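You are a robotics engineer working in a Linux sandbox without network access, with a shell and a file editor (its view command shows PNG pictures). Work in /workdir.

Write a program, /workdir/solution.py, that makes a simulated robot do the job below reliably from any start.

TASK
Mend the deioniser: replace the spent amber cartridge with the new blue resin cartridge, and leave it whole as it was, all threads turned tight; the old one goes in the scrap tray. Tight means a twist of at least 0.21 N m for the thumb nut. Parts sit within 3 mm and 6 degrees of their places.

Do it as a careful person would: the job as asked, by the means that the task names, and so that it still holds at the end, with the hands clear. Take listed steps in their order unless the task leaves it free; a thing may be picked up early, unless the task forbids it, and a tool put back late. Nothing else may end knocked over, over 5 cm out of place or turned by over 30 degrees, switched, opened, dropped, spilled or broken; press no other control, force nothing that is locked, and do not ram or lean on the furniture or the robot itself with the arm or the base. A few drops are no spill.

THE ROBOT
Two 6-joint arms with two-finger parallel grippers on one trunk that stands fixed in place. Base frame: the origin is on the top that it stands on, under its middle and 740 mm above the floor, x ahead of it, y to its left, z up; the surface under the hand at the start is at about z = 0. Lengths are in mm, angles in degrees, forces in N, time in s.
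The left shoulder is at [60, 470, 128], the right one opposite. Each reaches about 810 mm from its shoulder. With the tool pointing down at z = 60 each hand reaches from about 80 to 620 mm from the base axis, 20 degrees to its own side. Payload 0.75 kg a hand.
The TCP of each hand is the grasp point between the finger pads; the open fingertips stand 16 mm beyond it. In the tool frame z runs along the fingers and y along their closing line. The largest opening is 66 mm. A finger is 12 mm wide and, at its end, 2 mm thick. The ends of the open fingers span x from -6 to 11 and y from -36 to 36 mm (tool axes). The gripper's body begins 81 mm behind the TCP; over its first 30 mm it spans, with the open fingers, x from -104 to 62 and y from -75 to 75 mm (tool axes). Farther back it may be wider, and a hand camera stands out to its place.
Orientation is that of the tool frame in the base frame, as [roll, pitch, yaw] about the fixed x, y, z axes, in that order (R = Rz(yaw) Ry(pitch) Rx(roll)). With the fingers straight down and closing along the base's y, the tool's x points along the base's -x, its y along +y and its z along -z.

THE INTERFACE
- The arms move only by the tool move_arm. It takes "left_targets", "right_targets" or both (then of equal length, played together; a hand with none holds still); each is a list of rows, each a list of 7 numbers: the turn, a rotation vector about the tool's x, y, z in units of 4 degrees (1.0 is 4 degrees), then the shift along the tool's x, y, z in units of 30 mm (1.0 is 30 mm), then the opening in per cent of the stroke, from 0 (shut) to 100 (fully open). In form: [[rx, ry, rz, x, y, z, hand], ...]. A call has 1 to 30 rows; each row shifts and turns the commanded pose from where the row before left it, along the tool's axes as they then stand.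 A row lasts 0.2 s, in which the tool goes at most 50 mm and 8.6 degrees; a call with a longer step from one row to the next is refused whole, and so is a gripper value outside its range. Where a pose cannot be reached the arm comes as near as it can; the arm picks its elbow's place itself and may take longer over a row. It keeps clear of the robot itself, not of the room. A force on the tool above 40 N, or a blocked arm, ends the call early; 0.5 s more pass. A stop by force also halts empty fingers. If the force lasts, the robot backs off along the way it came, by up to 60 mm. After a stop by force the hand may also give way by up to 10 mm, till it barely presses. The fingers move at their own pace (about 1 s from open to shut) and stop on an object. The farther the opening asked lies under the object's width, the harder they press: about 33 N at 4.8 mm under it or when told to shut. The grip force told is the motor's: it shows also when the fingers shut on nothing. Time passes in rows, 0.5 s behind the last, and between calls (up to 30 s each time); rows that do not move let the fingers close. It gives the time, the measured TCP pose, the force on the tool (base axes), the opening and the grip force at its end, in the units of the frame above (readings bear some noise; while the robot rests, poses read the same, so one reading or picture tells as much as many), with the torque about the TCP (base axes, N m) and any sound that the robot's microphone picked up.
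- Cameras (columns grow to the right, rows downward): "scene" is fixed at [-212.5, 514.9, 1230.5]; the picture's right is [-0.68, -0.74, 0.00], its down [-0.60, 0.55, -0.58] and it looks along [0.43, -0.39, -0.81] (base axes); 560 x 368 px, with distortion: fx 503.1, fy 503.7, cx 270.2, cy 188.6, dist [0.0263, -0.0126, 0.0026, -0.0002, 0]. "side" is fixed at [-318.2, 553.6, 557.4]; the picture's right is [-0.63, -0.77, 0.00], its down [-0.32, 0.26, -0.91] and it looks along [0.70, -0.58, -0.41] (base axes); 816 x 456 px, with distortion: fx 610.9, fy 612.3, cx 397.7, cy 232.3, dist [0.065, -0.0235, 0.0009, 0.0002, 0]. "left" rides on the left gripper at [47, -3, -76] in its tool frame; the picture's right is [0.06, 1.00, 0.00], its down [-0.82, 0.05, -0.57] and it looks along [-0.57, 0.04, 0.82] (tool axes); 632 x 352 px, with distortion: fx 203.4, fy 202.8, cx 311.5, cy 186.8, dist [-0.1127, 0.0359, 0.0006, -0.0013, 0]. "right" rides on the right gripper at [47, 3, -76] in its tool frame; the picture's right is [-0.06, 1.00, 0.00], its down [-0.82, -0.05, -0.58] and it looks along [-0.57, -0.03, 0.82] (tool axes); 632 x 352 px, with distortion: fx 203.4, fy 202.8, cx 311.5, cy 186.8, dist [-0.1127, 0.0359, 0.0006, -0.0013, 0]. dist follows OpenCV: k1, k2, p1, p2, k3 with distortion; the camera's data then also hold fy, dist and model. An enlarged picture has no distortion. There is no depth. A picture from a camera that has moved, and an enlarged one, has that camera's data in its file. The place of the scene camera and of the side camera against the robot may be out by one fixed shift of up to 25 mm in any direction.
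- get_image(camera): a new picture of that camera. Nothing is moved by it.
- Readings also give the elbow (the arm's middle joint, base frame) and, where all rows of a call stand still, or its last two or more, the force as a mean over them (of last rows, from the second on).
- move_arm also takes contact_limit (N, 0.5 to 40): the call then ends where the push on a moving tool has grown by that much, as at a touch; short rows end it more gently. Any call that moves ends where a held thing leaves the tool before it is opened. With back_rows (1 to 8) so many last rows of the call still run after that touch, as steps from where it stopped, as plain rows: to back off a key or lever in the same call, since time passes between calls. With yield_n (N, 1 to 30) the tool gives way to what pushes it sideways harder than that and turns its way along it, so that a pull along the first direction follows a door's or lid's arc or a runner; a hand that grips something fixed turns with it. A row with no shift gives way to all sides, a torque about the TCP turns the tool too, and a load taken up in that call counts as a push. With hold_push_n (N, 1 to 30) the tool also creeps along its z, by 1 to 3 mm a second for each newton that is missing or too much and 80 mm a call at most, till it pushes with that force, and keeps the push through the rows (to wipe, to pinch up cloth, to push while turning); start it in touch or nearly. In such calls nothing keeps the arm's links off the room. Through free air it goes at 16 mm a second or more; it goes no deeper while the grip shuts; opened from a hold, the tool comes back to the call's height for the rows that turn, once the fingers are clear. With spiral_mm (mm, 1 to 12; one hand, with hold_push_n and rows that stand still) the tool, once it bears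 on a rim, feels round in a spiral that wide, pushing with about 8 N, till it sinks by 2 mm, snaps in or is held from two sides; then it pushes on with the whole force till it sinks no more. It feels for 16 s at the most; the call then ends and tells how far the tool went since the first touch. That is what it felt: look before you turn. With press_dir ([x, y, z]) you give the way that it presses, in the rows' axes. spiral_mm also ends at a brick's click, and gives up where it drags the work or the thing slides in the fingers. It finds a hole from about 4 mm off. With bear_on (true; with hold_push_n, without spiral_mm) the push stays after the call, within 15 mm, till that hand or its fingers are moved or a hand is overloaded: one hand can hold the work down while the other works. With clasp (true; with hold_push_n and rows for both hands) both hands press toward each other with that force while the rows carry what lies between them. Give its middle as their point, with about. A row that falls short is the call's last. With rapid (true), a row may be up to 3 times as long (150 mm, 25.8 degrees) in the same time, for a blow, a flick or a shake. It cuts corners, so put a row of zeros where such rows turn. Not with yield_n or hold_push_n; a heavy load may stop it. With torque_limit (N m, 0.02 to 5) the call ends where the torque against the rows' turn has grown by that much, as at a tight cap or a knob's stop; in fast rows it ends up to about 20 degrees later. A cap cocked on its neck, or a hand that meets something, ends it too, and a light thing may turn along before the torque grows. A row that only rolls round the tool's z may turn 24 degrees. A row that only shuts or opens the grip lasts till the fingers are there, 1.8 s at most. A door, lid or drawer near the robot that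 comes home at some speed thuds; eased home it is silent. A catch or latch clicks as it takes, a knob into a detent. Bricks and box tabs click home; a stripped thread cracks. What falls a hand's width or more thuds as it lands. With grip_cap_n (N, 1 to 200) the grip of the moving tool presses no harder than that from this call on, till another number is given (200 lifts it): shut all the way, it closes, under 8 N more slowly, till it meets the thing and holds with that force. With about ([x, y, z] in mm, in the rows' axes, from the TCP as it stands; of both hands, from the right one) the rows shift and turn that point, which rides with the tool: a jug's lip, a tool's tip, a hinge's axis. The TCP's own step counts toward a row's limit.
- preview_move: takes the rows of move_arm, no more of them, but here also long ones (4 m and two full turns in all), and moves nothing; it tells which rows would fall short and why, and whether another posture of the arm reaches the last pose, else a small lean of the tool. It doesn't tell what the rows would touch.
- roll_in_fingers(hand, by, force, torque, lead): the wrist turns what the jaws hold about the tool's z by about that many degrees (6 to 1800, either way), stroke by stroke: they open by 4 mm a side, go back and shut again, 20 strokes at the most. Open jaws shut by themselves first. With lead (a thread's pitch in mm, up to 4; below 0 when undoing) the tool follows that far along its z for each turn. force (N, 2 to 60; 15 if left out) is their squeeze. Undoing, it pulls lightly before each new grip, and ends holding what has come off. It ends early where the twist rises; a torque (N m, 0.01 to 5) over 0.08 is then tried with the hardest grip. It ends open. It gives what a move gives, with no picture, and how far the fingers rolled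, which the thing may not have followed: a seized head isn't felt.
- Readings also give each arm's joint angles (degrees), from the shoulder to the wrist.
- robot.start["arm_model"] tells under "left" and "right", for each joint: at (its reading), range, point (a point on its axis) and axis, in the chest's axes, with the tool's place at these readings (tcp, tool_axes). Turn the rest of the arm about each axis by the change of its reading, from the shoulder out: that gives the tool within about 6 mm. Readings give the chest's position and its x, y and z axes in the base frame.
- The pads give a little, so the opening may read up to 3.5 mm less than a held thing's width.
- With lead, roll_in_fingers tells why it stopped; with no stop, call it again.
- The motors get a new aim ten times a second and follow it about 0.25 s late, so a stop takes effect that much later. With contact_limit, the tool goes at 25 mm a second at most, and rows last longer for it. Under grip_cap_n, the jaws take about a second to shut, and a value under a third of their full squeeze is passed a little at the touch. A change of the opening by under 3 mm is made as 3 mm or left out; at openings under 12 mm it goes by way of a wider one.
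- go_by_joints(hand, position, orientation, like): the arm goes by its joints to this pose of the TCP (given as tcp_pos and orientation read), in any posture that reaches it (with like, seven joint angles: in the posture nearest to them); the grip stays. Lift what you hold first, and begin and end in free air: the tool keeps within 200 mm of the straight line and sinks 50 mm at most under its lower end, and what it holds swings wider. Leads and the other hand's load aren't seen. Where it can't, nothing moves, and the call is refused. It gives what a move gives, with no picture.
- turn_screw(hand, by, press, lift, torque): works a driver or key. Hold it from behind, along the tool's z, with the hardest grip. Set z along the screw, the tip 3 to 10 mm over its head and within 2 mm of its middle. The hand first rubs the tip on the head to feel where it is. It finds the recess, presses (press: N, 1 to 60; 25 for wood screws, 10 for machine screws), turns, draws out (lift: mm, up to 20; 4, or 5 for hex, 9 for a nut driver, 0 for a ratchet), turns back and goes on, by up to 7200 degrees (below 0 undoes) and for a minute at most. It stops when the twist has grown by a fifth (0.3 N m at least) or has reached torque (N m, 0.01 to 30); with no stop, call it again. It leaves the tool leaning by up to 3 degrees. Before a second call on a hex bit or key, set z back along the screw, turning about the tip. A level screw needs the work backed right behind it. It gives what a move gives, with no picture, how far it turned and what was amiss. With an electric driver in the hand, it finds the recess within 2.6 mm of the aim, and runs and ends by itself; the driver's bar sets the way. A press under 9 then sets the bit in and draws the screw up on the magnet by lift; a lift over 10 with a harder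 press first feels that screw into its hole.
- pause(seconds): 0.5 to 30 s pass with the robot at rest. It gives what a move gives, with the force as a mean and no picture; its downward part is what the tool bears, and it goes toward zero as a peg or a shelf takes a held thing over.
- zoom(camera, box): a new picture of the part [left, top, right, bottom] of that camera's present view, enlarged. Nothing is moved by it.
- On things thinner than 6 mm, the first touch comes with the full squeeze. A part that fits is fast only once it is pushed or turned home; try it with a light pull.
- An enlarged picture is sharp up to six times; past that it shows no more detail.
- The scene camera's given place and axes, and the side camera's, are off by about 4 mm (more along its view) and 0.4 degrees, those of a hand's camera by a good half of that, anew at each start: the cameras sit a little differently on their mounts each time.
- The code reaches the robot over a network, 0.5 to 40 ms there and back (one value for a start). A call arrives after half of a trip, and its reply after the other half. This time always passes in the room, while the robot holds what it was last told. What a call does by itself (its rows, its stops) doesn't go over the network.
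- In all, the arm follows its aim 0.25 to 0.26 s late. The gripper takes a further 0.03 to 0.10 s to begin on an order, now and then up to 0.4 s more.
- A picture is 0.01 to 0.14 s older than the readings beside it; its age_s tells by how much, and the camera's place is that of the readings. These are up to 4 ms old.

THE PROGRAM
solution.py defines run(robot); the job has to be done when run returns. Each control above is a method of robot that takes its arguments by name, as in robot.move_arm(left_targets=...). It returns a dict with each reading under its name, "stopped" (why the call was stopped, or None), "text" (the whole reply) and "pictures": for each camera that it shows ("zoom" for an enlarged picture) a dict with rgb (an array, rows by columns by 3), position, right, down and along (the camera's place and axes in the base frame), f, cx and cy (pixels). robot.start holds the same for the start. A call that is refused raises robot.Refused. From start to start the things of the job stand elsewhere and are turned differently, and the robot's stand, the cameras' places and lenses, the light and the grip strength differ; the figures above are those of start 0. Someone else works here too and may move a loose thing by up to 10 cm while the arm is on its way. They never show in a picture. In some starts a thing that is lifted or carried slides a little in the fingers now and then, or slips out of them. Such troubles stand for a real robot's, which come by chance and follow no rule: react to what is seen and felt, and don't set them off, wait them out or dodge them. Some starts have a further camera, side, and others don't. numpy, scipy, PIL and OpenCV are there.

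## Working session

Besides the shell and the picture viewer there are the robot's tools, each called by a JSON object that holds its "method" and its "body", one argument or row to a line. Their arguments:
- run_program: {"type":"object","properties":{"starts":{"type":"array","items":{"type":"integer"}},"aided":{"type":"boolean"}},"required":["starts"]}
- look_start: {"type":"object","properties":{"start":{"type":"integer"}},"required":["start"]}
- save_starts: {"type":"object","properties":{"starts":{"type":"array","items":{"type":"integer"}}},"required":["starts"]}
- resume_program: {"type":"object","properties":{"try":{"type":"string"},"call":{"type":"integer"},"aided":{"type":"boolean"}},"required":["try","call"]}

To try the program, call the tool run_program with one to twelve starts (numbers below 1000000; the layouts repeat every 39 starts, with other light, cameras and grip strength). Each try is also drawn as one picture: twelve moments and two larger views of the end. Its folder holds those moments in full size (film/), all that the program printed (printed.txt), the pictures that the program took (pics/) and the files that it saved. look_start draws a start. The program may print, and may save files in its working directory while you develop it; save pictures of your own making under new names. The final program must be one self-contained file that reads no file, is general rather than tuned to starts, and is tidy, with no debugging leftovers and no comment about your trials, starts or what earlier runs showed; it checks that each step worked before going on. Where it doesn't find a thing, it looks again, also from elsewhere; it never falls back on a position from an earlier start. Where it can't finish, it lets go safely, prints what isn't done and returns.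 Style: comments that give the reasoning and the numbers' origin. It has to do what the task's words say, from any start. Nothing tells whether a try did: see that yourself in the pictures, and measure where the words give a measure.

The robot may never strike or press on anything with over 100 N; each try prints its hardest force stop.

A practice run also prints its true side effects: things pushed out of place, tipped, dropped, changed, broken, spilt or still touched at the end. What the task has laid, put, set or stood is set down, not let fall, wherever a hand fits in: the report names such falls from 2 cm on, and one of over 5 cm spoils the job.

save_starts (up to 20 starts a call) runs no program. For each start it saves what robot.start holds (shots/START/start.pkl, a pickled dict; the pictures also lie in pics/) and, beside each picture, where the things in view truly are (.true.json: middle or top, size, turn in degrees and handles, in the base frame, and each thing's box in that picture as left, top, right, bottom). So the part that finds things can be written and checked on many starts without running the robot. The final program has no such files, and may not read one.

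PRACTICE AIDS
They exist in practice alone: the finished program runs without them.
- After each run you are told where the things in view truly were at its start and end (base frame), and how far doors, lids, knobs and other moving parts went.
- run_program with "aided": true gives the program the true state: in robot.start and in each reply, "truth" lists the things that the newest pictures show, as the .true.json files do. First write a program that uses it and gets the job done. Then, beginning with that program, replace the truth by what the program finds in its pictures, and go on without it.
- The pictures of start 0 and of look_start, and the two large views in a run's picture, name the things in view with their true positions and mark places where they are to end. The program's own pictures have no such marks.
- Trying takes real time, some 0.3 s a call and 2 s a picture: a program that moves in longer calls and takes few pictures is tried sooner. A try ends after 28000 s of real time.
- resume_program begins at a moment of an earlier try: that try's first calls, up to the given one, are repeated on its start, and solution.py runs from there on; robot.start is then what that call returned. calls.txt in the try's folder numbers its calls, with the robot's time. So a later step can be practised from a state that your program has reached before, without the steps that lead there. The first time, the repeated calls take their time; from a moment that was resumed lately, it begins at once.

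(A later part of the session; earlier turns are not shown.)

View /workdir/v/g.png

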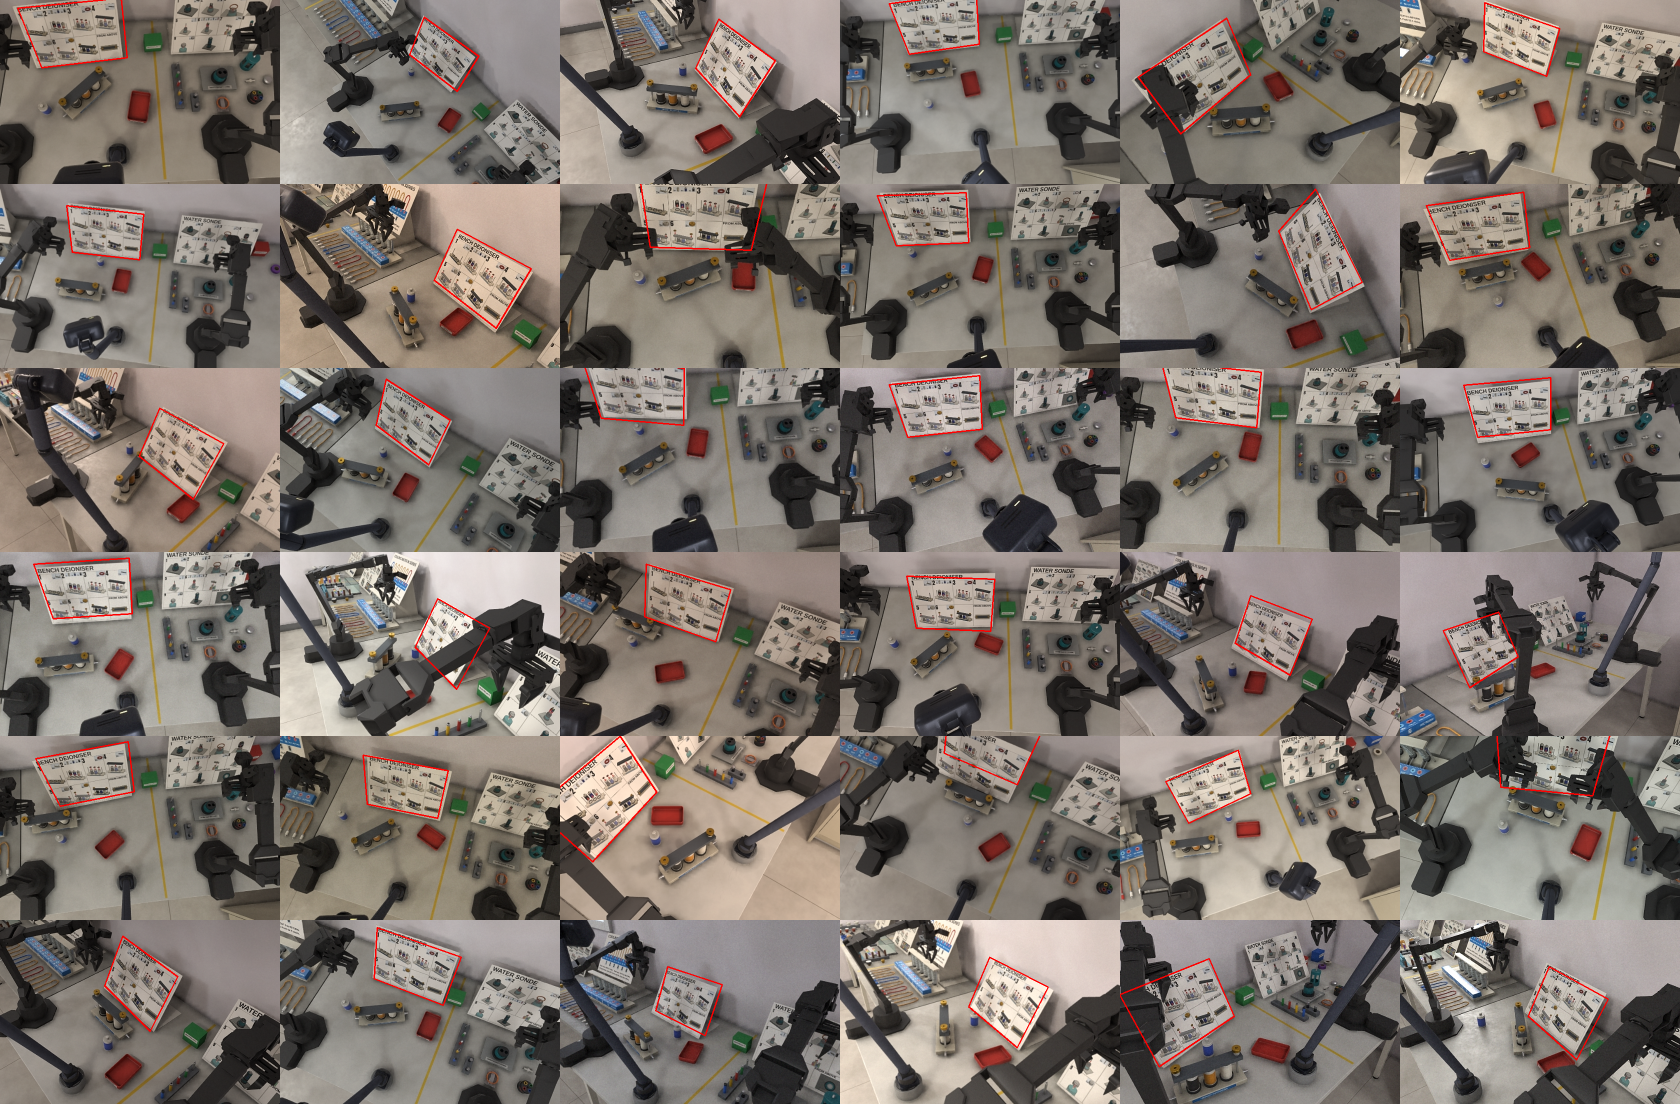

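```bash
cd /workdir && ls && wc -l src/*.py && cat dev/cfg.json && cat src/a_geom.py src/b_vis.py
```

```text
build.py
dev
grid.py
ls_starts.py
mont.py
pics
runs
shots
solution.py
src
start0
v
  167 src/a_geom.py
  224 src/b_vis.py
   91 src/b_wfind.py
  336 src/c_arm.py
  260 src/d_bench.py
  381 src/e_job.py
  337 src/f_job.py
 1796 total
{"draw":0}
"""Mend the deioniser: swap the spent amber cartridge for the blue one.

The left arm does the whole job. It takes off the thumb nuts, the sleeves and the head and sets them
on free table, moves the seal from the amber cartridge to the blue one (which comes without), stands
the amber one in the scrap tray and the blue one in the cup, and builds the rest up again.

Every place comes from the hand camera: known shapes are fitted to the edges in its pictures. The same
fits calibrate the arm, whose readings are some degrees off. Units are mm, N and N m; angles are in
radians inside, and in degrees where a name or a comment says so. Poses are 4 x 4 matrices.
"""
import itertools
from collections import namedtuple

import cv2
import numpy as np
from numpy.linalg import inv, norm, solve
from scipy.spatial.transform import Rotation


class Trouble(Exception):
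    """A step cannot be done."""


# ---------------------------------------------------------------- poses

def rotation(vector):
    return cv2.Rodrigues(np.array(vector, float))[0]


def rotvec(R):
    return Rotation.from_matrix(R).as_rotvec()


def frame(R=np.eye(3), p=(0, 0, 0)):
    T = np.eye(4)
    T[:3, :3], T[:3, 3] = R, p
    return T


def at(x, y, z=0, yaw=0):
    """An upright pose; yaw in degrees."""
    return frame(rotation([0, 0, np.radians(yaw)]), [x, y, z])


def pitch(degrees):
    return frame(rotation([0, np.radians(degrees), 0]))


def hand_pose(p, yaw, lean=0):
    """Fingers down at p, the camera looking towards yaw; lean swings the fingertips that way (degrees)."""
    return at(*p, yaw) @ pitch(180 - lean)


def heading(T):
    """The yaw of an upright pose or a hand pose, in degrees."""
    return np.degrees(np.arctan2(-T[0, 1], T[1, 1]))


def wrap(degrees):
    return (degrees + 180) % 360 - 180


def apply(T, points):
    return np.asarray(points, float) @ T[:3, :3].T + T[:3, 3]


def unit(v):
    return v / np.maximum(norm(v, axis=-1, keepdims=True), 1e-9)


def gap(A, B):
    """Shift and turn that take B to A, in base axes."""
    return np.r_[A[:3, 3] - B[:3, 3], rotvec(A[:3, :3] @ B[:3, :3].T)]


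def nudge(T, step):
    return frame(rotation(step[3:]) @ T[:3, :3], T[:3, 3] + step[:3])


def raised(T, dz):
    return at(0, 0, dz) @ T


def levelled(T):
    """T with its z axis set exactly up, down or level, whichever is nearest."""
    axis = T[:3, 2]
    rest = unit(axis * ([0, 0, 1] if abs(axis[2]) > .7 else [1, 1, 0]))
    return nudge(T, np.r_[0, 0, 0, unit(np.cross(axis, rest)) * np.arccos(min(1, axis @ rest))])


def twist(step, centre):
    """The motion that turns by step[3:] about centre and shifts by step[:3]."""
    R = rotation(step[3:])
    return frame(R, centre - R @ centre + step[:3])


# ---------------------------------------------------------------- the parts

# Colours are multiples of the table's grey, which takes out the light and the camera's colour cast.
TABLE, BRASS, SLATE, BEIGE, BLACK, WHITE, STEEL, AMBER, BLUE, RED, HOLE = np.array([
    (1, 1, 1), (.95, .68, .18), (.48, .51, .56), (1.1, 1.08, .98), (.27, .27, .27), (1.25, 1.25, 1.25),
    (.85, .85, .87), (1.3, .75, .2), (.35, .45, 1.15), (.85, .22, .18), (.2, .2, .2)])


def can(radius, z0, z1, colour, x=0, y=0):
    return 'can', np.array([x, y, (z0 + z1) / 2]), np.array([radius, radius, (z1 - z0) / 2]), colour


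def box(length, width, z0, z1, colour):
    return 'box', np.array([0, 0, (z0 + z1) / 2]), np.array([length / 2, width / 2, (z1 - z0) / 2]), colour


def cartridge(colour):
    return [can(20, 0, 11, WHITE), can(19.95, 11, 59.4, colour), can(20, 59.4, 69.5, WHITE),
            can(6.95, 69.5, 83.2, WHITE)]


# Outlines as the cameras see them, measured by triangulation; z = 0 is each part's underside.
SHAPES = {
    'base': [box(239.2, 83.9, 1, 22, BEIGE)] + [can(3.9, 22, 133.5, STEEL, x) for x in (-100, 100)]
            + [can(24.15, 22, 32.1, BLACK, x) for x in (-58, 0, 58)],
    'carbon': cartridge(BLACK), 'fine': cartridge(WHITE), 'amber': cartridge(AMBER), 'blue': cartridge(BLUE),
    'seal': [can(13.5, 0, 5, RED)],  # what shows through its bore would mislead, so that is left out
    'head': [box(229.6, 41.6, .4, 16, SLATE)] + [can(5.2, 15.9, 16.02, HOLE, x) for x in (-100, 100)],
    'sleeve': [can(9.8, 0, 9.8, STEEL), can(5.4, 9.7, 9.82, HOLE)],
    'nut': [can(8.5, 0, 5.3, BRASS), can(14.95, 5.3, 16, BRASS), can(4.2, 15.9, 16.02, HOLE)],
    'tray': [box(89, 123, 1, 23, RED), box(73, 139, 1, 23, RED)] + [can(8, 1, 23, RED, x, y) for x in (-36.5, 36.5) for y in (-61.5, 61.5)],
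}
# Where each part belongs in the frame of the base: x runs from the carbon to the fine filter cartridge.
HOME = {
    'base': at(0, 0), 'carbon': at(-58, 0, 22), 'fine': at(58, 0, 22), 'amber': at(0, 0, 22), 'blue': at(0, 0, 22),
    'seal 1': at(-58, 0, 92), 'seal': at(0, 0, 92), 'seal 2': at(58, 0, 92), 'head': at(0, 0, 97),
    'sleeve 1': at(-100, 0, 113), 'sleeve 2': at(100, 0, 113), 'nut 1': at(-100, 0, 123), 'nut 2': at(100, 0, 123),
}
SEAL_ON_CARTRIDGE = [can(13.5, 69.5, 75, RED)]
ROD_TOP, CUP_TOP, SPIGOT_TOP, SHOULDER_OF_CARTRIDGE = 134, 32, 84, 70


def kind(name):
    return name.split()[0]


def shape(name):
    return SHAPES[kind(name)]


def biggest(solids):
    return max(solids, key=lambda solid: solid[2].prod())


def height(name):
    return max(centre[2] + half[2] for _, centre, half, _ in shape(name))


def distance(points, parts):
    """How far each point is from the nearest of parts, a list of (solids, pose); below 0 inside."""
    nearest = np.full(points.shape[:-1], np.inf)
    for solids, T in parts:
        local = apply(inv(T), points)
        for form, centre, half, _ in solids:
            d = abs(local - centre) - half
            if form == 'can':
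                d = np.stack([norm((local - centre)[..., :2], axis=-1) - half[0], d[..., 2]], -1)
            nearest = np.minimum(nearest, norm(np.maximum(d, 0), axis=-1) + np.minimum(d.max(-1), 0))
    return nearest


# ---------------------------------------------------------------- seeing

# Brightness, red against green, yellow against blue.
OPPONENT = np.array([[.33, .33, .33], [1, -1, 0], [.5, .5, -1]])
# One finger as two convex pieces, in tool axes, y counted from its pad: (x, z, (y, y)).
FINGER = [np.array([(x, y, z) for x, z, ys in piece for y in ys], float) for piece in (
    [(8.6, 17.1, (0, 2)), (-1.2, 17.1, (0, 2)), (19, -36, (5, 26)), (19, -55, (6, 26)), (-27, -53, (6.5, 24))],
    [(19, -36, (6, 24)), (27, -42, (6, 25)), (30, -62, (6, 26)), (-27, -53, (6.5, 24)), (-30, -70, (7, 24)),
     (19, -72, (6, 24))])]
# The outline of a fingertip against the table, from its outer flank round to its inner one.
FINGERTIP = np.array([(15, 16.3, -15), (8.6, 1.9, 17.1), (8, -.07, 17.1), (-1.15, -.14, 17.05), (-12.6, 3.06, -14.4)])


class View:
    """A picture with its camera."""

    def __init__(self, picture, grey=None):
        rgb = np.asarray(picture['rgb'], float)
        self.size = np.array(rgb.shape[1::-1])
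        axes = np.c_[picture['right'], picture['down'], picture['along']]
        self.pose = frame(Rotation.from_matrix(axes).as_matrix(), picture['position'])
        self.f = np.array([picture['f'], picture.get('fy', picture['f'])])
        self.centre = np.array([picture['cx'], picture['cy']])
        self.lens = np.array(picture.get('dist', [0] * 5), float)
        if grey is None:  # most of what is bright and has no colour is table
            pixels = rgb.reshape(-1, 3)[::7]
            level = pixels.mean(1)
            plain = (np.ptp(pixels, axis=1) < .25 * level) & (level > np.percentile(level, 55))
            grey = np.median(pixels[plain] if plain.any() else pixels, 0)
        self.grey, self.zoom = grey, 1
        self.image = cv2.GaussianBlur((rgb / grey @ OPPONENT.T).astype(np.float32), (0, 0), .7)
        self.free = np.ones(rgb.shape[:2], np.uint8)

    def project(self, points):
        c = apply(inv(self.pose), points)
        x, y = (np.clip(c[..., i] / np.maximum(c[..., 2], 1e-3), -2.5, 2.5) for i in (0, 1))
        k1, k2, p1, p2, k3 = self.lens
        r = x * x + y * y
        g = 1 + r * (k1 + r * (k2 + r * k3))
        bent = np.stack([x * g + 2 * p1 * x * y + p2 * (r + 2 * x * x), y * g + p1 * (r + 2 * y * y) + 2 * p2 * x * y], -1)
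        return bent * self.f + self.centre

    def hide_fingers(self, width):
        """Mask the fingers; the pose must be that in the tool frame."""
        for side, piece in itertools.product((-1, 1), FINGER):
            P = (piece + [0, width / 2, 0]) * [1, side, 1]
            P = np.concatenate([P[:, None] * t + P * (1 - t) for t in (.15, .3, .5)]).reshape(-1, 3)  # the lens bends edges
            cv2.fillConvexPoly(self.free, cv2.convexHull(np.round(self.project(P)).astype(np.int32)), 0)
        side = 2 * int(.012 * self.f[0]) + 3  # about 1 mm more at the fingertips
        self.free = cv2.erode(self.free, np.ones((side, side), np.uint8))

    def sample(self, uv):
        uv = uv.astype(np.float32)
        return cv2.remap(self.image, uv[..., 0], uv[..., 1], cv2.INTER_LINEAR, borderMode=cv2.BORDER_REPLICATE)

    def sees(self, uv, border=3):
        inside = ((uv > border) & (uv < self.size - 1 - border)).all(-1)
        uv = np.clip(uv, 0, self.size - 1).astype(int)
        return inside & (self.free[uv[..., 1], uv[..., 0]] > 0)


def cast(parts, eye, points):
    """Range and colour of what a ray from eye towards each point meets first."""
    rays = unit(points - eye)
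    nearest, colours = np.full(len(points), np.inf), np.tile(TABLE, (len(points), 1))
    for solids, T in parts:
        origin, d = apply(inv(T), eye), rays @ T[:3, :3]
        d = np.where(abs(d) < 1e-9, 1e-9, d)
        for form, centre, half, colour in solids:
            o = origin - centre
            near, far = np.sort([(-half - o) / d, (half - o) / d], 0)
            if form == 'can':
                a, b = (d[:, :2] ** 2).sum(1), d[:, :2] @ o[:2]
                square = b * b - a * (o[:2] @ o[:2] - half[0] ** 2)
                root = np.sqrt(np.maximum(square, 0))
                wall, leave = (-b - root) / a, np.where(square > 0, (-b + root) / a, -1)
            else:
                wall, leave = near[:, :2].max(1), far[:, :2].min(1)
            t = np.maximum(wall, near[:, 2])
            hit = (t < np.minimum(leave, far[:, 2])) & (t > 0) & (t < nearest)
            nearest[hit] = t[hit]
            colours[hit] = colour * np.where(wall[hit] > near[hit, 2], .8, 1)[:, None]  # walls get less light
    return nearest, colours


def outline(solid, eye, step):
    """Points on a solid's edges and silhouette, and the edge's direction at each."""
    form, centre, half, _ = solid
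    points, ways, lines = [], [], []
    if form == 'can':
        a = np.linspace(0, 2 * np.pi, int(np.clip(2 * np.pi * half[0] / step, 12, 72)), endpoint=False)
        for z in (-1, 1):
            points.append(half * np.c_[np.cos(a), np.sin(a), 0 * a + z])
            ways.append(np.c_[-np.sin(a), np.cos(a), 0 * a])
        o = eye - centre
        if norm(o[:2]) > 1.05 * half[0]:
            for a in np.arctan2(o[1], o[0]) + np.array([-1, 1]) * np.arccos(half[0] / norm(o[:2])):
                lines.append([half * [np.cos(a), np.sin(a), z] for z in (-1, 1)])
    else:
        for k, a, b in itertools.product(range(3), (-1, 1), (-1, 1)):
            lines.append([half * np.roll([end, a, b], k) for end in (-1, 1)])
    for a, b in lines:
        n = int(min(norm(b - a) / step, 60))
        points.append(a + (b - a) * (np.arange(n)[:, None] + .5) / max(n, 1))
        ways.append(np.tile(unit(b - a), (n, 1)))
    return np.concatenate(points) + centre, np.concatenate(ways)


def part_edges(view, parts, others):
    """The edges of parts that the view should show: points, ways along and across, and the step in colour.

    The last array marks edges that the light may turn either way: weak ones, and those of metal and of holes.
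    """
    eye = view.pose[:3, 3]
    P, along, either = [], [], []
    for solids, T in parts:
        local = apply(inv(T), eye)
        for solid in solids:
            points, ways = outline(solid, local, 5 * norm(local - solid[1]) / view.f[0])  # every 5 px
            P.append(apply(T, points))
            along.append(ways @ T[:3, :3].T)
            either.append([any(solid[3] is colour for colour in (BRASS, STEEL, HOLE))] * len(points))
    P, along, either = map(np.concatenate, (P, along, either))
    keep = view.sees(view.project(P)) & ((P - eye) @ view.pose[:3, 2] > 15)
    P, along, either = P[keep], along[keep], either[keep]
    reach, across = norm(P - eye, axis=1), unit(np.cross(along, P - eye))
    wide = 2.5 * reach[:, None] / view.f[0]  # an edge with another within 2.5 px is too blurred to use
    ranges, colours = cast(parts + others, eye, np.concatenate([P + o * across for o in (-wide, -.2, .2, wide)]))
    ranges, colours = ranges.reshape(4, -1), colours.reshape(4, -1, 3) @ OPPONENT.T
    before, step, behind = np.diff(colours, axis=0)
    size = norm(step, axis=1)
    keep = (ranges[1:3].max(0) > reach - 1) & (size > .09) & (norm(before, axis=1) + norm(behind, axis=1) < size / 2)
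    return P[keep], along[keep], across[keep], step[keep], (either | (size < .45))[keep]


def finger_edges(view, motion):
    """The same for the two fingertips, which are dark against the table."""
    P, along, inner = [], [], []
    for side in (-1, 1):
        corners = (FINGERTIP + [0, view.width / 2, 0]) * [1, side, 1]
        for a, b, t in ((1, 0, np.linspace(.05, .9, 20)), (2, 3, np.linspace(.2, .8, 6)), (3, 4, np.linspace(.05, .95, 20))):
            P.append(corners[a] + np.outer(t, corners[b] - corners[a]))
            along.append(np.tile(unit(corners[b] - corners[a]), (len(t), 1)))
            inner.append(np.tile([2, side * (view.width / 2 + 4), 2], (len(t), 1)))
    P, inner = apply(motion, np.concatenate(P)), apply(motion, np.concatenate(inner))
    along = np.concatenate(along) @ motion[:3, :3].T
    across = unit(np.cross(along, P - view.pose[:3, 3]))
    across *= np.sign(((P - inner) * across).sum(1))[:, None]
    keep = view.sees(view.project(P))
    return P[keep], along[keep], across[keep], np.tile([.6, 0, 0], (keep.sum(), 1)), np.zeros(keep.sum(), bool)


def match(view, P, along, across, step, either, reach):
    """Search up to reach px across each edge for its step in colour: normals, offsets and weights."""
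    uv = view.project(P)
    tangent = unit(view.project(P + .1 * along) - uv)
    normal = tangent[:, ::-1] * [1, -1]
    normal *= np.sign(((view.project(P + .1 * across) - uv) * normal).sum(1))[:, None]
    offsets = np.arange(-reach - 2, reach + 3.)
    line = uv[:, None] + offsets[:, None] * normal[:, None]
    colours = sum(view.sample(line + k * tangent[:, None]) for k in (-1.5, 0, 1.5)) / 3
    change = (colours[:, 2:] - colours[:, :-2]) / 2 * view.sees(line[:, 1:-1], 1)[..., None]
    slope = np.where(either[:, None], norm(change, axis=2), np.einsum('ijk,ik->ij', change, unit(step)))
    size, middle = np.where(either, .3, norm(step, axis=1)), slope[:, 1:-1]
    peaks = (middle >= slope[:, :-2]) & (middle > slope[:, 2:])
    merit = np.minimum(middle / (.02 + .1 * size[:, None]), 1.3) * peaks * np.exp(-.7 * (offsets[2:-2] / reach) ** 2)
    best = merit.argmax(1)
    a, b, c = (slope[np.arange(len(P)), best + k] for k in range(3))
    found = (merit.max(1) > 0) & (b > .008 + .035 * np.minimum(size, .45))  # well above the grain
    offset = offsets[best + 2] + .5 * (a - c) / np.minimum(a - 2 * b + c, -1e-6)
    return normal, np.where(found, offset, 0), found * np.clip(b / .07, 0, 1)


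class Fit:
    """The small motion about centre that lays edges(view, motion) on the pictures.

    prior is that motion's covariance beforehand, cov afterwards; score is the share of the edge points
    that the pictures bear out, least the same for the level direction that is worst off: the sides of a long
    part fit however far it is shifted along them. The search narrows from pass to pass and drops what does not agree.
    Reaches and offsets are in pixels of the picture as it is before any enlarging. The outline may look
    larger or smaller by swell mm; blur does that to a small part, and it must not be taken for range.
    """

    def __init__(self, views, edges, centre, prior, reaches, swell=.01):
        self.step, self.cov, self.score, self.count, self.least = np.zeros(6), prior, 0, 0, 0
        self.motion, stiffness = np.eye(4), np.pad(inv(prior), (0, 1))
        stiffness[6, 6] = swell ** -2
        for reach in reaches:
            rows = []
            for view in views:
                P, *rest = edges(view, self.motion)
                if len(P):
                    normal, offset, weight = match(view, P, *rest, round(reach * view.zoom))
                    G = np.stack([((view.project(P + .05 * e) - view.project(P)) * normal).sum(1) / .05 for e in np.eye(3)], 1)
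                    out = P - apply(self.motion, centre)
                    grow = (G * out).sum(1) / norm(out, axis=1).mean()
                    rows.append(np.c_[np.c_[G, np.cross(out, G), grow, offset] / view.zoom, weight])
            if not rows:
                self.score = self.count = 0
                return
            rows = np.concatenate(rows)
            J, offset, weight, d = rows[:, :7], rows[:, 7], rows[:, 8], np.zeros(7)
            for scale in np.geomspace(reach, max(.6, reach / 4), 5):
                w = weight / (1 + ((offset - J @ d) / scale) ** 2) ** 2 / (1.4 + scale) ** 2
                H = J.T @ (J * w[:, None]) + stiffness
                d = solve(H, J.T @ (w * offset) - stiffness[:, :6] @ self.step)
            self.step = np.r_[self.step[:3] + d[:3], rotvec(rotation(d[3:6]) @ rotation(self.step[3:]))]
            agree = (weight > 0) & (abs(offset - J @ d) < 1.1)
            self.motion, self.cov, self.score, self.count = twist(self.step, centre), inv(H)[:6, :6], agree.mean(), agree.sum()
            ways = unit(J[:, :2])
            self.least = np.linalg.eigvals(solve(ways.T @ ways + np.eye(2), ways[agree].T @ ways[agree])).real.min()


def fit_parts(views, parts, others, centre, prior, reaches, swell=.01):
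    return Fit(views, lambda view, motion: part_edges(view, [(solids, motion @ T) for solids, T in parts], others),
               centre, prior, reaches, swell)


def spread(shift, degrees, T=np.eye(4)):
    """Covariance of a small motion, from standard deviations along and about the axes of T."""
    B = np.kron(np.eye(2), T[:3, :3]) * np.r_[shift, np.radians(degrees)]
    return B @ B.T
```

```bash
cd /workdir && cat src/b_wfind.py src/c_arm.py
```

```text
# ---------------------------------------------------------------- searching

def level_grid(centre, z, radius, cell):
    steps = cell * np.arange(-int(radius / cell), int(radius / cell) + 1)
    return np.stack(np.meshgrid(steps + centre[0], steps + centre[1], [z], indexing='ij'), -1)[:, :, 0]


def likeness(colours, colour):
    """1 where the colour is the same, falling to 0; brightness counts little, since shade changes it."""
    wanted, level = OPPONENT @ colour, np.maximum(colours[..., 0], .05)
    hue = norm(colours[..., 1:] / level[..., None] - wanted[1:] / wanted[0], axis=-1)
    return np.exp(-(hue / (.07 + .4 * norm(wanted[1:] / wanted[0]))) ** 2 - (np.log(level / wanted[0]) / .55) ** 2)


def patches(view, parts, others, centre, radius, count, floor=None):
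    """The best few level poses at which the biggest solid of each part covers a patch of its colour.

    With a map of the floor, places deep in the table's clutter are left out.
    """
    marks = [(biggest(solids), T) for solids, T in parts]
    cell = np.clip(marks[0][0][2][1] / 6, 1.5, 4)
    span = max(half.max() + norm(apply(T, c)[:2]) for (_, c, half, _), T in marks) + 6 * cell
    yaws = range(0, 180, 5 if marks[0][0][0] == 'box' or marks[1:] else 30 if abs(marks[0][1][2, 2]) < .7 else 180)
    responses = 0
    for solid, T in marks:
        z, colour = apply(T, solid[1])[2], solid[3]
        grid, plan = level_grid(centre, z, radius + span, cell), level_grid((0, 0), z, span, cell)
        uv = view.project(grid)
        colours, seen = view.sample(uv), view.sees(uv)
        if colour is STEEL:  # it mirrors the table's grey, so it is told by edges that run every way
            like, margin = np.sqrt(np.clip(cv2.cornerMinEigenVal(colours[..., 0], 5) / .012, 0, 1)), 3
        else:
            like, margin = likeness(colours, colour), 0
        seen &= like > .1
        if others:
            seen[seen] = cast(others, view.pose[:3, 3], grid[seen])[0] > norm(grid[seen] - view.pose[:3, 3], axis=1) + 3
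        like *= seen
        outside = [(distance(plan, [([solid], at(0, 0, 0, yaw) @ T)]) - margin) / cell for yaw in yaws]
        kernels = [(d < 0) / (d < 0).sum() - (abs(d - 1.5) < 1.5) / (abs(d - 1.5) < 1.5).sum() for d in outside]
        responses = responses + np.array([cv2.filter2D(like.astype(np.float32), -1, kernel) for kernel in kernels])
    response, half_width = responses.max(0), marks[0][0][2][1]
    response[norm(grid[..., :2] - centre, np.inf, -1) > radius] = 0
    if floor:
        response[floor.room(grid) < -10 - 2 * half_width] = 0
    for _ in range(count):
        i, j = np.unravel_index(response.argmax(), response.shape)
        if response[i, j] < .05:
            return
        yield at(*grid[i, j, :2], 0, yaws[responses[:, i, j].argmax()])
        response[norm(grid - grid[i, j], axis=-1) < 2 * half_width] = 0


def scan(view, solids, T, others, reach):
    """T shifted level, by up to reach mm, to where most of the edges meet their step in colour."""
    P, _, across, step, either = part_edges(view, [(solids, T)], others)
    if not len(P):
        return T
    pixel = view.zoom * norm(T[:3, 3] - view.pose[:3, 3]) / view.f[0]
    shifts = level_grid((0, 0), 0, reach, max(.7, pixel / 2)).reshape(-1, 1, 3)
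    change = np.subtract(*(view.sample(view.project(P + shifts + side * pixel * across)) for side in (.7, -.7)))
    slope = np.where(either, norm(change, axis=2), (change * unit(step)).sum(2))
    return at(*shifts[np.clip(slope, 0, .1).sum(1).argmax(), 0]) @ T


class Floor:
    """A map of the table around the arm: how far each spot is from anything that is not known."""
    CENTRE, RADIUS, CELL = (300, 210), 460, 4

    def __init__(self, views, known):
        self.grid = level_grid(self.CENTRE, 0, self.RADIUS, self.CELL)
        self.bare = distance(self.grid + [0, 0, 10], known) < 20
        self.add(views)

    def add(self, views):
        for view in views:
            level, eye, uv = np.maximum(view.image[..., 0], .05), view.pose[:3, 3], view.project(self.grid)
            slope = np.hypot(*np.gradient(cv2.GaussianBlur(np.log(level), (0, 0), .8)))
            plain = (slope < .022) & (norm(view.image[..., 1:], axis=-1) < .1 * level) & (level > .5)  # shadows are soft
            plain = cv2.remap(plain.astype(np.float32), uv.astype(np.float32), None, cv2.INTER_LINEAR) > .5
            plain &= view.sees(uv) & (norm((self.grid - eye)[..., :2], axis=-1) < .9 * eye[2])  # a flat view blurs too much
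            # Plain faces of things are small; only a stretch that is plain 44 mm across counts as table.
            disc = cv2.getStructuringElement(cv2.MORPH_ELLIPSE, (11, 11))
            self.bare |= cv2.morphologyEx(plain.astype(np.uint8), cv2.MORPH_OPEN, disc) > 0
        _, labels, stats, _ = cv2.connectedComponentsWithStats(self.bare.astype(np.uint8))
        bare = (self.bare & (stats[labels, cv2.CC_STAT_AREA] * self.CELL ** 2 > 100 ** 2)).astype(np.uint8)
        self.field = self.CELL * (cv2.distanceTransform(bare, cv2.DIST_L2, 3) - cv2.distanceTransform(1 - bare, cv2.DIST_L2, 3))

    def room(self, points):
        """The distance from what is not known, below 0 over it."""
        i = np.clip(np.round((points[..., :2] - self.grid[0, 0, :2]) / self.CELL).astype(int), 0, len(self.grid) - 1)
        return self.field[i[..., 0], i[..., 1]]
# ---------------------------------------------------------------- the arm

JOINTS = [0, 1, 3, 4, 5, 6]  # the third of the seven readings is no joint
PADS = np.array([0, 0, 12.])  # where the pads take a small part, in tool axes
ROLL = 160  # the wrist rolls 175 degrees either way; the rest is left for its offset and for corrections
# What the filter estimates, with its spread at the start: the offsets of the six joints, the sag of
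# three, the table's height and slope, the tool's offset, a rest that is good only near one pose, and
# x, y and yaw of the deioniser.
UNKNOWN = np.r_[np.radians([.5, .6, .6, 2.5, 2.5, 2.5, .3, .3, .3]), 1.5, np.radians([.2, .2]),
                .5, .5, 1, np.radians([.3] * 3), .4, .4, .4, np.radians([.12] * 3), 1, 1, .01]
LOCAL, DEVICE = slice(18, 24), slice(24, 27)
# A joint stops short of its aim by its friction; this much the stopping place varies from move to move.
SCATTER = np.radians([.09, .15, .17, .1, .13, .11])


class Arm:
    """The left arm: its true pose from readings and pictures, and moves that allow for sag and friction."""

    def __init__(self, robot):
        self.robot = robot
        model, chest = robot.start['arm_model']['left'], np.array(robot.start['chest position'])
        self.axes = unit(np.array(model['axis'], float)[JOINTS])
        self.points = np.array(model['point'])[JOINTS] + chest
        self.zero, self.limits = np.radians(model['at'])[JOINTS], np.radians(model['range'])[JOINTS]
        self.tool = frame(Rotation.from_matrix(np.transpose(model['tool_axes'])).as_matrix(), model['tcp'] + chest)
        self.shoulder = self.points[1]
        self.state, self.cov, self.origin = np.zeros(len(UNKNOWN)), np.diag(UNKNOWN ** 2), np.eye(4)
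        self.mount, self.whole, self.opening = np.eye(4), None, 66
        # Per joint: how its sag differs from the usual one, and its friction as a multiple of the usual one.
        self.habit = np.tile([0., 1], (6, 1))
        self.habit_cov = np.tile(np.diag([np.radians(.3), .25]) ** 2, (6, 1, 1))
        self.read = None
        self.take(robot.start)
        self.command = self.read

    # -- where it is

    def take(self, reply):
        read = frame(Rotation.from_euler('xyz', reply['left_orientation'], degrees=True).as_matrix(), reply['left_tcp_pos'])
        if self.read is not None:  # what was learnt about one pose fades with the way from it
            moved = gap(read, self.read)
            keep = np.exp(-norm(moved[:3]) / 150 - norm(moved[3:]) / 1.5)
            self.state[LOCAL] *= keep
            self.cov[LOCAL] *= keep
            self.cov[:, LOCAL] *= keep
            self.cov[LOCAL, LOCAL] += np.diag(UNKNOWN[LOCAL] ** 2) * (1 - keep ** 2)
            self.habit_cov[:, 0, 0] += np.radians(norm(moved[:3]) / 800 + norm(moved[3:]) / 12) ** 2 + 1e-7
        self.read, self.reply = read, reply
        self.q = self.solve(read, np.radians(reply['left_joint angles'])[JOINTS], lambda q: self.chain(q)[0])
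        self.width, self.torque = reply['left_grip_width'], reply['left_wrist_torque'][2]
        self.push = reply.get('left_mean force', reply['left_wrist_force'])[2]

    def chain(self, q):
        """Tool pose and Jacobian as the robot reckons them."""
        G, axes, points = np.eye(4), [], []
        for axis, point, angle in zip(self.axes, self.points, q - self.zero):
            axes.append(G[:3, :3] @ axis)
            points.append(apply(G, point))
            R = rotation(axis * angle)
            G = G @ frame(R, point - R @ point)
        T = G @ self.tool
        return T, np.c_[np.cross(axes, T[:3, 3] - np.array(points)), axes].T

    def true(self, q=None, state=None):
        """The tool's true pose at the readings q."""
        q, x = self.q if q is None else q, self.state if state is None else state
        offsets = x[:6].copy()
        offsets[[1, 2, 4]] += x[6:9] * (self.chain(q)[1][2, [1, 2, 4]] + [300, 250, 0]) / 300  # sag goes with the lever
        table = twist(np.r_[0, 0, x[9:12], 0], np.array([280., 200, 0]))
        return nudge(table @ self.chain(q + offsets)[0] @ twist(x[12:18], np.zeros(3)), x[LOCAL])

    def solve(self, T, q, pose):
        for _ in range(30):
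            step = solve(self.chain(q)[1], gap(T, pose(q)))
            q = q + step * min(1, .3 / (abs(step).max() + 1e-9))
            if abs(step).max() < 5e-5:
                return q
        raise Trouble('a place is out of reach')

    def aim(self, T, near=None):
        """The readings at which the tool truly is at T."""
        return self.solve(T, self.q if near is None else near, self.true)

    def bearing(self, p):
        return np.degrees(np.arctan2(p[1] - self.shoulder[1], p[0] - self.shoulder[0]))

    def radius(self, p):
        return norm(np.asarray(p)[..., :2] - self.shoulder[:2], axis=-1)

    def headroom(self, T):
        """How much higher than T the hand can go.

        The wrist lies 201 mm behind the TCP; the arm is 606 mm long up to it and needs some bend.
        """
        wrist = apply(T, [0, 0, -201])
        return np.sqrt(max(598 ** 2 - self.radius(wrist) ** 2, 0)) + self.shoulder[2] - wrist[2]

    def reaches(self, T):
        """Whether T is neither too far nor too near, and within the wrist's ranges.

        The wrist bends by 126 degrees at most. It has to stay bent downwards: straight, it would flip over.
        """
        wrist = apply(T, [0, 0, -201]) - self.shoulder
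        rise = np.arctan2(wrist[2], norm(wrist[:2])) - np.arccos(min(1, norm(wrist) / 606))
        x, y = unit(wrist[:2])
        forearm = np.array([x * np.cos(rise), y * np.cos(rise), np.sin(rise)])
        hinge = np.cross(forearm, T[:3, 2])
        return (self.headroom(T) > 0 and norm(wrist[:2]) > 125 and forearm @ T[:3, 2] > np.cos(np.radians(120))
                and hinge @ [-y, x, 0] > .15 and unit(hinge) @ T[:3, 1] > np.cos(np.radians(ROLL)))

    # -- calibration by pictures

    def anchor(self, T):
        """Start the estimate of the deioniser's place afresh at T."""
        self.origin = T
        self.state[DEVICE] = self.cov[DEVICE] = self.cov[:, DEVICE] = 0
        self.cov = self.loosened(15, 5)

    def loosened(self, shift, degrees):
        """The covariance if the deioniser may have moved by so much."""
        cov = self.cov.copy()
        cov[DEVICE, DEVICE] += np.diag([shift, shift, np.radians(degrees)]) ** 2
        return cov

    def device(self, state=None):
        x, y, yaw = (self.state if state is None else state)[DEVICE]
        return nudge(self.origin, np.array([x, y, 0, 0, 0, yaw]))

    def picture(self, around=None):
        """A view of the hand camera, enlarged about a point in tool axes if one is given."""
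        if around is None:
            view = self.whole = View(self.robot.get_image(camera='left')['pictures']['left'])
        else:
            half = np.array([115, 65])
            self.whole.pose = self.whole.local
            corner = np.clip(self.whole.project(np.array(around, float)) - half, 0, self.whole.size - 2 * half)
            reply = self.robot.zoom(camera='left', box=[int(v) for v in np.r_[corner, corner + 2 * half]])
            view = View(reply['pictures']['zoom'], self.whole.grey)
            view.zoom = view.f[0] / self.whole.f[0]
        view.pose = view.local = self.mount @ inv(self.read) @ view.pose
        view.q, view.width = self.q, self.width
        return view

    def look(self, close=None, whole=True):
        """Views in the base frame: the whole picture, and an enlarged one about the point close."""
        views = [self.picture()] if whole else []
        if close is not None:
            views.append(self.picture(apply(inv(self.true()), close)))
        for view in views:
            view.pose = view.local
            view.hide_fingers(self.width)
        return self.placed(views)

    def placed(self, views):
        for view in views:
            view.pose = self.true(view.q) @ view.local
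        return views

    def calibrate_camera(self):
        """The camera sits up to 5 mm off its place on the hand; the fingertips show by how much."""
        views = []
        for opening in (30, 66):
            self.grip(opening)
            views += [self.picture(), self.picture([0, 0, 0])]
        for view in views:
            view.pose = view.local
        fit = Fit(views, finger_edges, views[0].local[:3, 3], spread([2.5] * 3, [.3] * 3), (14, 9, 5, 3, 2, 2))
        if fit.score > .5:
            self.mount = inv(fit.motion) @ self.mount
        return fit.score > .5

    def sight(self, views, parts, others, reaches, pushed=None):
        """Fit the deioniser, given as parts in its own frame, to views taken at one pose.

        With pushed, a shift on the table, it is taken to have moved by about that much.
        """
        q, start, cov = views[0].q, self.state.copy(), self.cov
        if pushed is not None:
            start[DEVICE], cov = start[DEVICE] + [*pushed, 0], self.loosened(5, 2)
        tool, thing = self.true(q), self.device(start)

        def apparent(state):
            motion = tool @ inv(self.true(q, state)) @ self.device(state) @ inv(thing)
            return gap(motion @ tool, tool)
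        H = np.transpose([apparent(start + 1e-3 * step) / (1e-3 * step.max()) for step in np.diag(UNKNOWN)])
        prior = H @ cov @ H.T
        fit = fit_parts(self.placed(views), [(solids, thing @ T) for solids, T in parts], others, tool[:3, 3], prior, reaches)
        gain = cov @ H.T @ inv(prior)  # a Kalman step shares the fit out between the deioniser's place and the arm's errors
        cov = cov - gain @ (prior - fit.cov) @ gain.T
        fit.estimate = start + gain @ fit.step, (cov + cov.T) / 2
        return fit

    # -- moving

    def usual(self, q):
        """Each joint's usual sag and friction, as lags behind its aim; the shoulder's grow with the reach."""
        r = self.radius(self.chain(q)[0][:3, 3])
        return np.radians([[0, .9 - .0037 * r, 0, .15, 0, 0], [.3, max(.3, .0016 * r), .42, .18, .15, .3]]).T

    def sag(self, q):
        return self.usual(q)[:, 0] + self.habit[:, 0]

    def friction(self, q):
        return self.usual(q)[:, 1] * self.habit[:, 1]

    def play(self, poses, openings=None, **options):
        """Command poses, one a row. The robot takes shifts to 0.1 mm, so the same rounding is kept here."""
        rows, trail = [], [self.command]
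        for T, opening in zip(poses, openings or [self.opening] * len(poses)):
            step = inv(trail[-1]) @ T
            turn, shift = np.round(np.degrees(rotvec(step[:3, :3])), 2), np.round(step[:3, 3], 1)
            rows.append([*turn / 4, *shift / 30, opening / .66])
            trail.append(trail[-1] @ frame(rotation(np.radians(turn)), shift))
        self.take(self.robot.move_arm(left_targets=np.clip(rows, -100, 100).tolist(), **options))
        self.command, self.opening = trail[-1], opening
        stopped = self.reply['stopped'] or 'out of reach' in self.reply['text'] and 'a place is out of reach'
        if stopped:  # the command then lies on the rows' line, as far along as the tool got
            way = [nudge(a, gap(b, a) * t) for a, b in zip(trail, trail[1:]) for t in np.linspace(0, 1, 25)]
            self.command = min(way, key=lambda T: norm(gap(T, self.read) * [1, 1, 1, 100, 100, 100]))
            self.habit_cov[:, 0, 0] += np.radians(.5) ** 2
        return stopped

    def send(self, aims, free=True, ways=None):
        """Command joint aims. After a move through free air, learn from the joints that moved in ways."""
        poses = []
        for T in [self.chain(aim)[0] for aim in aims]:
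            last = poses[-1] if poses else self.command
            step = gap(T, last)
            n = int(max(norm(step[:3]) / 48, np.degrees(norm(step[3:])) / 8.4)) + 1  # a row's limits
            poses += [nudge(last, step * (i + 1) / n) for i in range(n)]
        for i in range(0, len(poses), 30):
            stopped = self.play(poses[i:i + 30])
            if stopped:
                raise Trouble(stopped)
        if free and ways is not None:
            usual = self.usual(self.q)
            for j in np.flatnonzero(ways):
                h, P = np.array([1, ways[j] * usual[j, 1]]), self.habit_cov[j]
                gain = P @ h / (h @ P @ h + SCATTER[j] ** 2)
                self.habit[j] += gain * (aims[-1][j] - self.q[j] - usual[j, 0] - h @ self.habit[j])
                self.habit_cov[j] = P - np.outer(gain, h @ P)

    def follow(self, path, free=True):
        """Go along true poses; each joint is aimed ahead by its sag and, the way it moves, its friction."""
        joints = [self.q]
        for T in path:
            joints.append(self.aim(T, joints[-1]))
        last, joints = joints[-1], np.clip(joints, self.limits[:, 0] + .03, self.limits[:, 1] - .03)
        if (joints[-1] != last).any():
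            raise Trouble('a place is out of reach')
        ways = np.sign(np.diff(joints, axis=0)) * (np.ptp(joints, axis=0) > np.radians(.15))
        aims = [q + self.sag(q) + way * self.friction(q) for q, way in zip(joints[1:], ways)]
        steady = (joints[-1] - joints[max(0, len(joints) - 5)]) * ways[-1] > np.radians(.6)
        self.send(aims, free, ways[-1] * steady)

    def glide(self, T, step=12, free=True):
        """Go straight to T in rows of step mm."""
        start = self.true()
        way = gap(T, start)
        n = int(max(norm(way[:3]) / step, np.degrees(norm(way[3:])) / 6)) + 1
        self.follow([nudge(start, way * (i + 1) / n) for i in range(n)], free)

    def settle(self, T, point, tolerance, yaw_degrees, tries, tilt_degrees=.9):
        """Bring a point of the tool within tolerance of where T has it; needs 8 mm of room to the sides.

        A stuck joint cannot creep, it jumps by 0.3 degrees or so. So those joints that can best mend the
        error back off upwards and come again, while the others are left stuck where they are.
        """
        scale = 1 / np.r_[tolerance, tolerance, 2, np.radians([tilt_degrees, tilt_degrees, yaw_degrees])]
        for _ in range(tries):
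            now, J = self.true(), self.chain(self.q)[1]
            error = scale * np.r_[apply(T, point) - apply(now, point), gap(T, now)[3:]]
            if max(norm(error[:2]), abs(error[2]), norm(error[3:5]), abs(error[5])) < 1:
                return True
            A = scale[:, None] * np.r_[J[:3] + np.cross(J[3:].T, now[:3, :3] @ point).T, J[3:]]

            def plan(chosen):
                step = np.linalg.lstsq(A * chosen, error, rcond=None)[0] * chosen
                return ((error - A @ step) ** 2).sum() + .6 * ((A * SCATTER * chosen) ** 2).sum(), step, chosen
            _, step, chosen = min((plan(np.array(c)) for c in itertools.product((0, 1), repeat=6) if any(c)), key=lambda p: p[0])
            aim, friction = self.q + step + self.sag(self.q), self.friction(self.q) * chosen
            back = (np.radians(.6) + 2 * friction) * chosen
            self.send([aim - back, aim - back, aim + (friction - back) / 2, aim + friction], ways=chosen)
        return False

    def above(self, T, depth):
        """The pose from which a plunge by depth ends at T."""
        q = self.aim(T)
        q[1] += depth / self.chain(q)[1][2, 1]
        return self.true(q)

    def plunge(self, depth, clear=3, force=7):
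        """Go down by depth (up, if below 0) or till something holds with about that force; tells how far.

        Only the shoulder turns. It is about as high as the work, so the way is nearly vertical, and the
        other joints stay stuck and add no error. Its spring gives 0.35 degrees per N m. The first clear
        mm go in one step.
        """
        q, start, way = self.q, self.true()[2, 3], np.sign(depth)
        lever, friction = -self.chain(q)[1][2, 1], self.friction(q)[1]
        aim = q + self.sag(q)
        aim[1] += way * (friction + min(abs(depth), clear) / lever)
        for _ in range(40):
            self.send([aim, aim])
            gone = way * (start - self.true()[2, 3])
            behind = way * (aim[1] - self.q[1] - self.sag(q)[1]) - friction
            if (gone > abs(depth) - .7 or way * self.push > force + 3
                    or behind > friction / 2 + np.radians(.35e-3 * force * lever)):
                break
            aim[1] += way * np.clip(abs(depth) - gone, 1.5, 2.5) / lever
        return gone

    def roll(self, degrees, dz=0, step=24, **options):
        """Turn about the fingers' axis, clockwise seen from above, and go dz along it."""
        n = int(abs(degrees) / step) + 1
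        return self.play([self.command @ at(0, 0, dz * (i + 1) / n, degrees * (i + 1) / n) for i in range(n)], **options)

    def clear_other_hand(self):
        """Move the right hand out to its own side, level, if it is near the left one's work."""
        start = self.robot.start
        way = np.array([0, -400 - start['right_tcp_pos'][1], 0])
        if way[1] < -50:
            n = int(norm(way) / 30) + 1
            shift = Rotation.from_euler('xyz', start['right_orientation'], degrees=True).inv().apply(way) / n / 30
            self.take(self.robot.move_arm(right_targets=[[0, 0, 0, *shift, 100]] * n))

    def relax(self):
        """Aim each joint where it stands, so that the tool neither presses nor springs when it lets go."""
        self.send([self.q + self.sag(self.q)])

    def grip(self, opening, force=None):
        options = {} if force is None else {'grip_cap_n': force}
        self.play([self.command] * 3, [opening] * 3, **options)
        self.habit_cov[1:3, 0, 0] += np.radians(.15) ** 2  # the load may change
```

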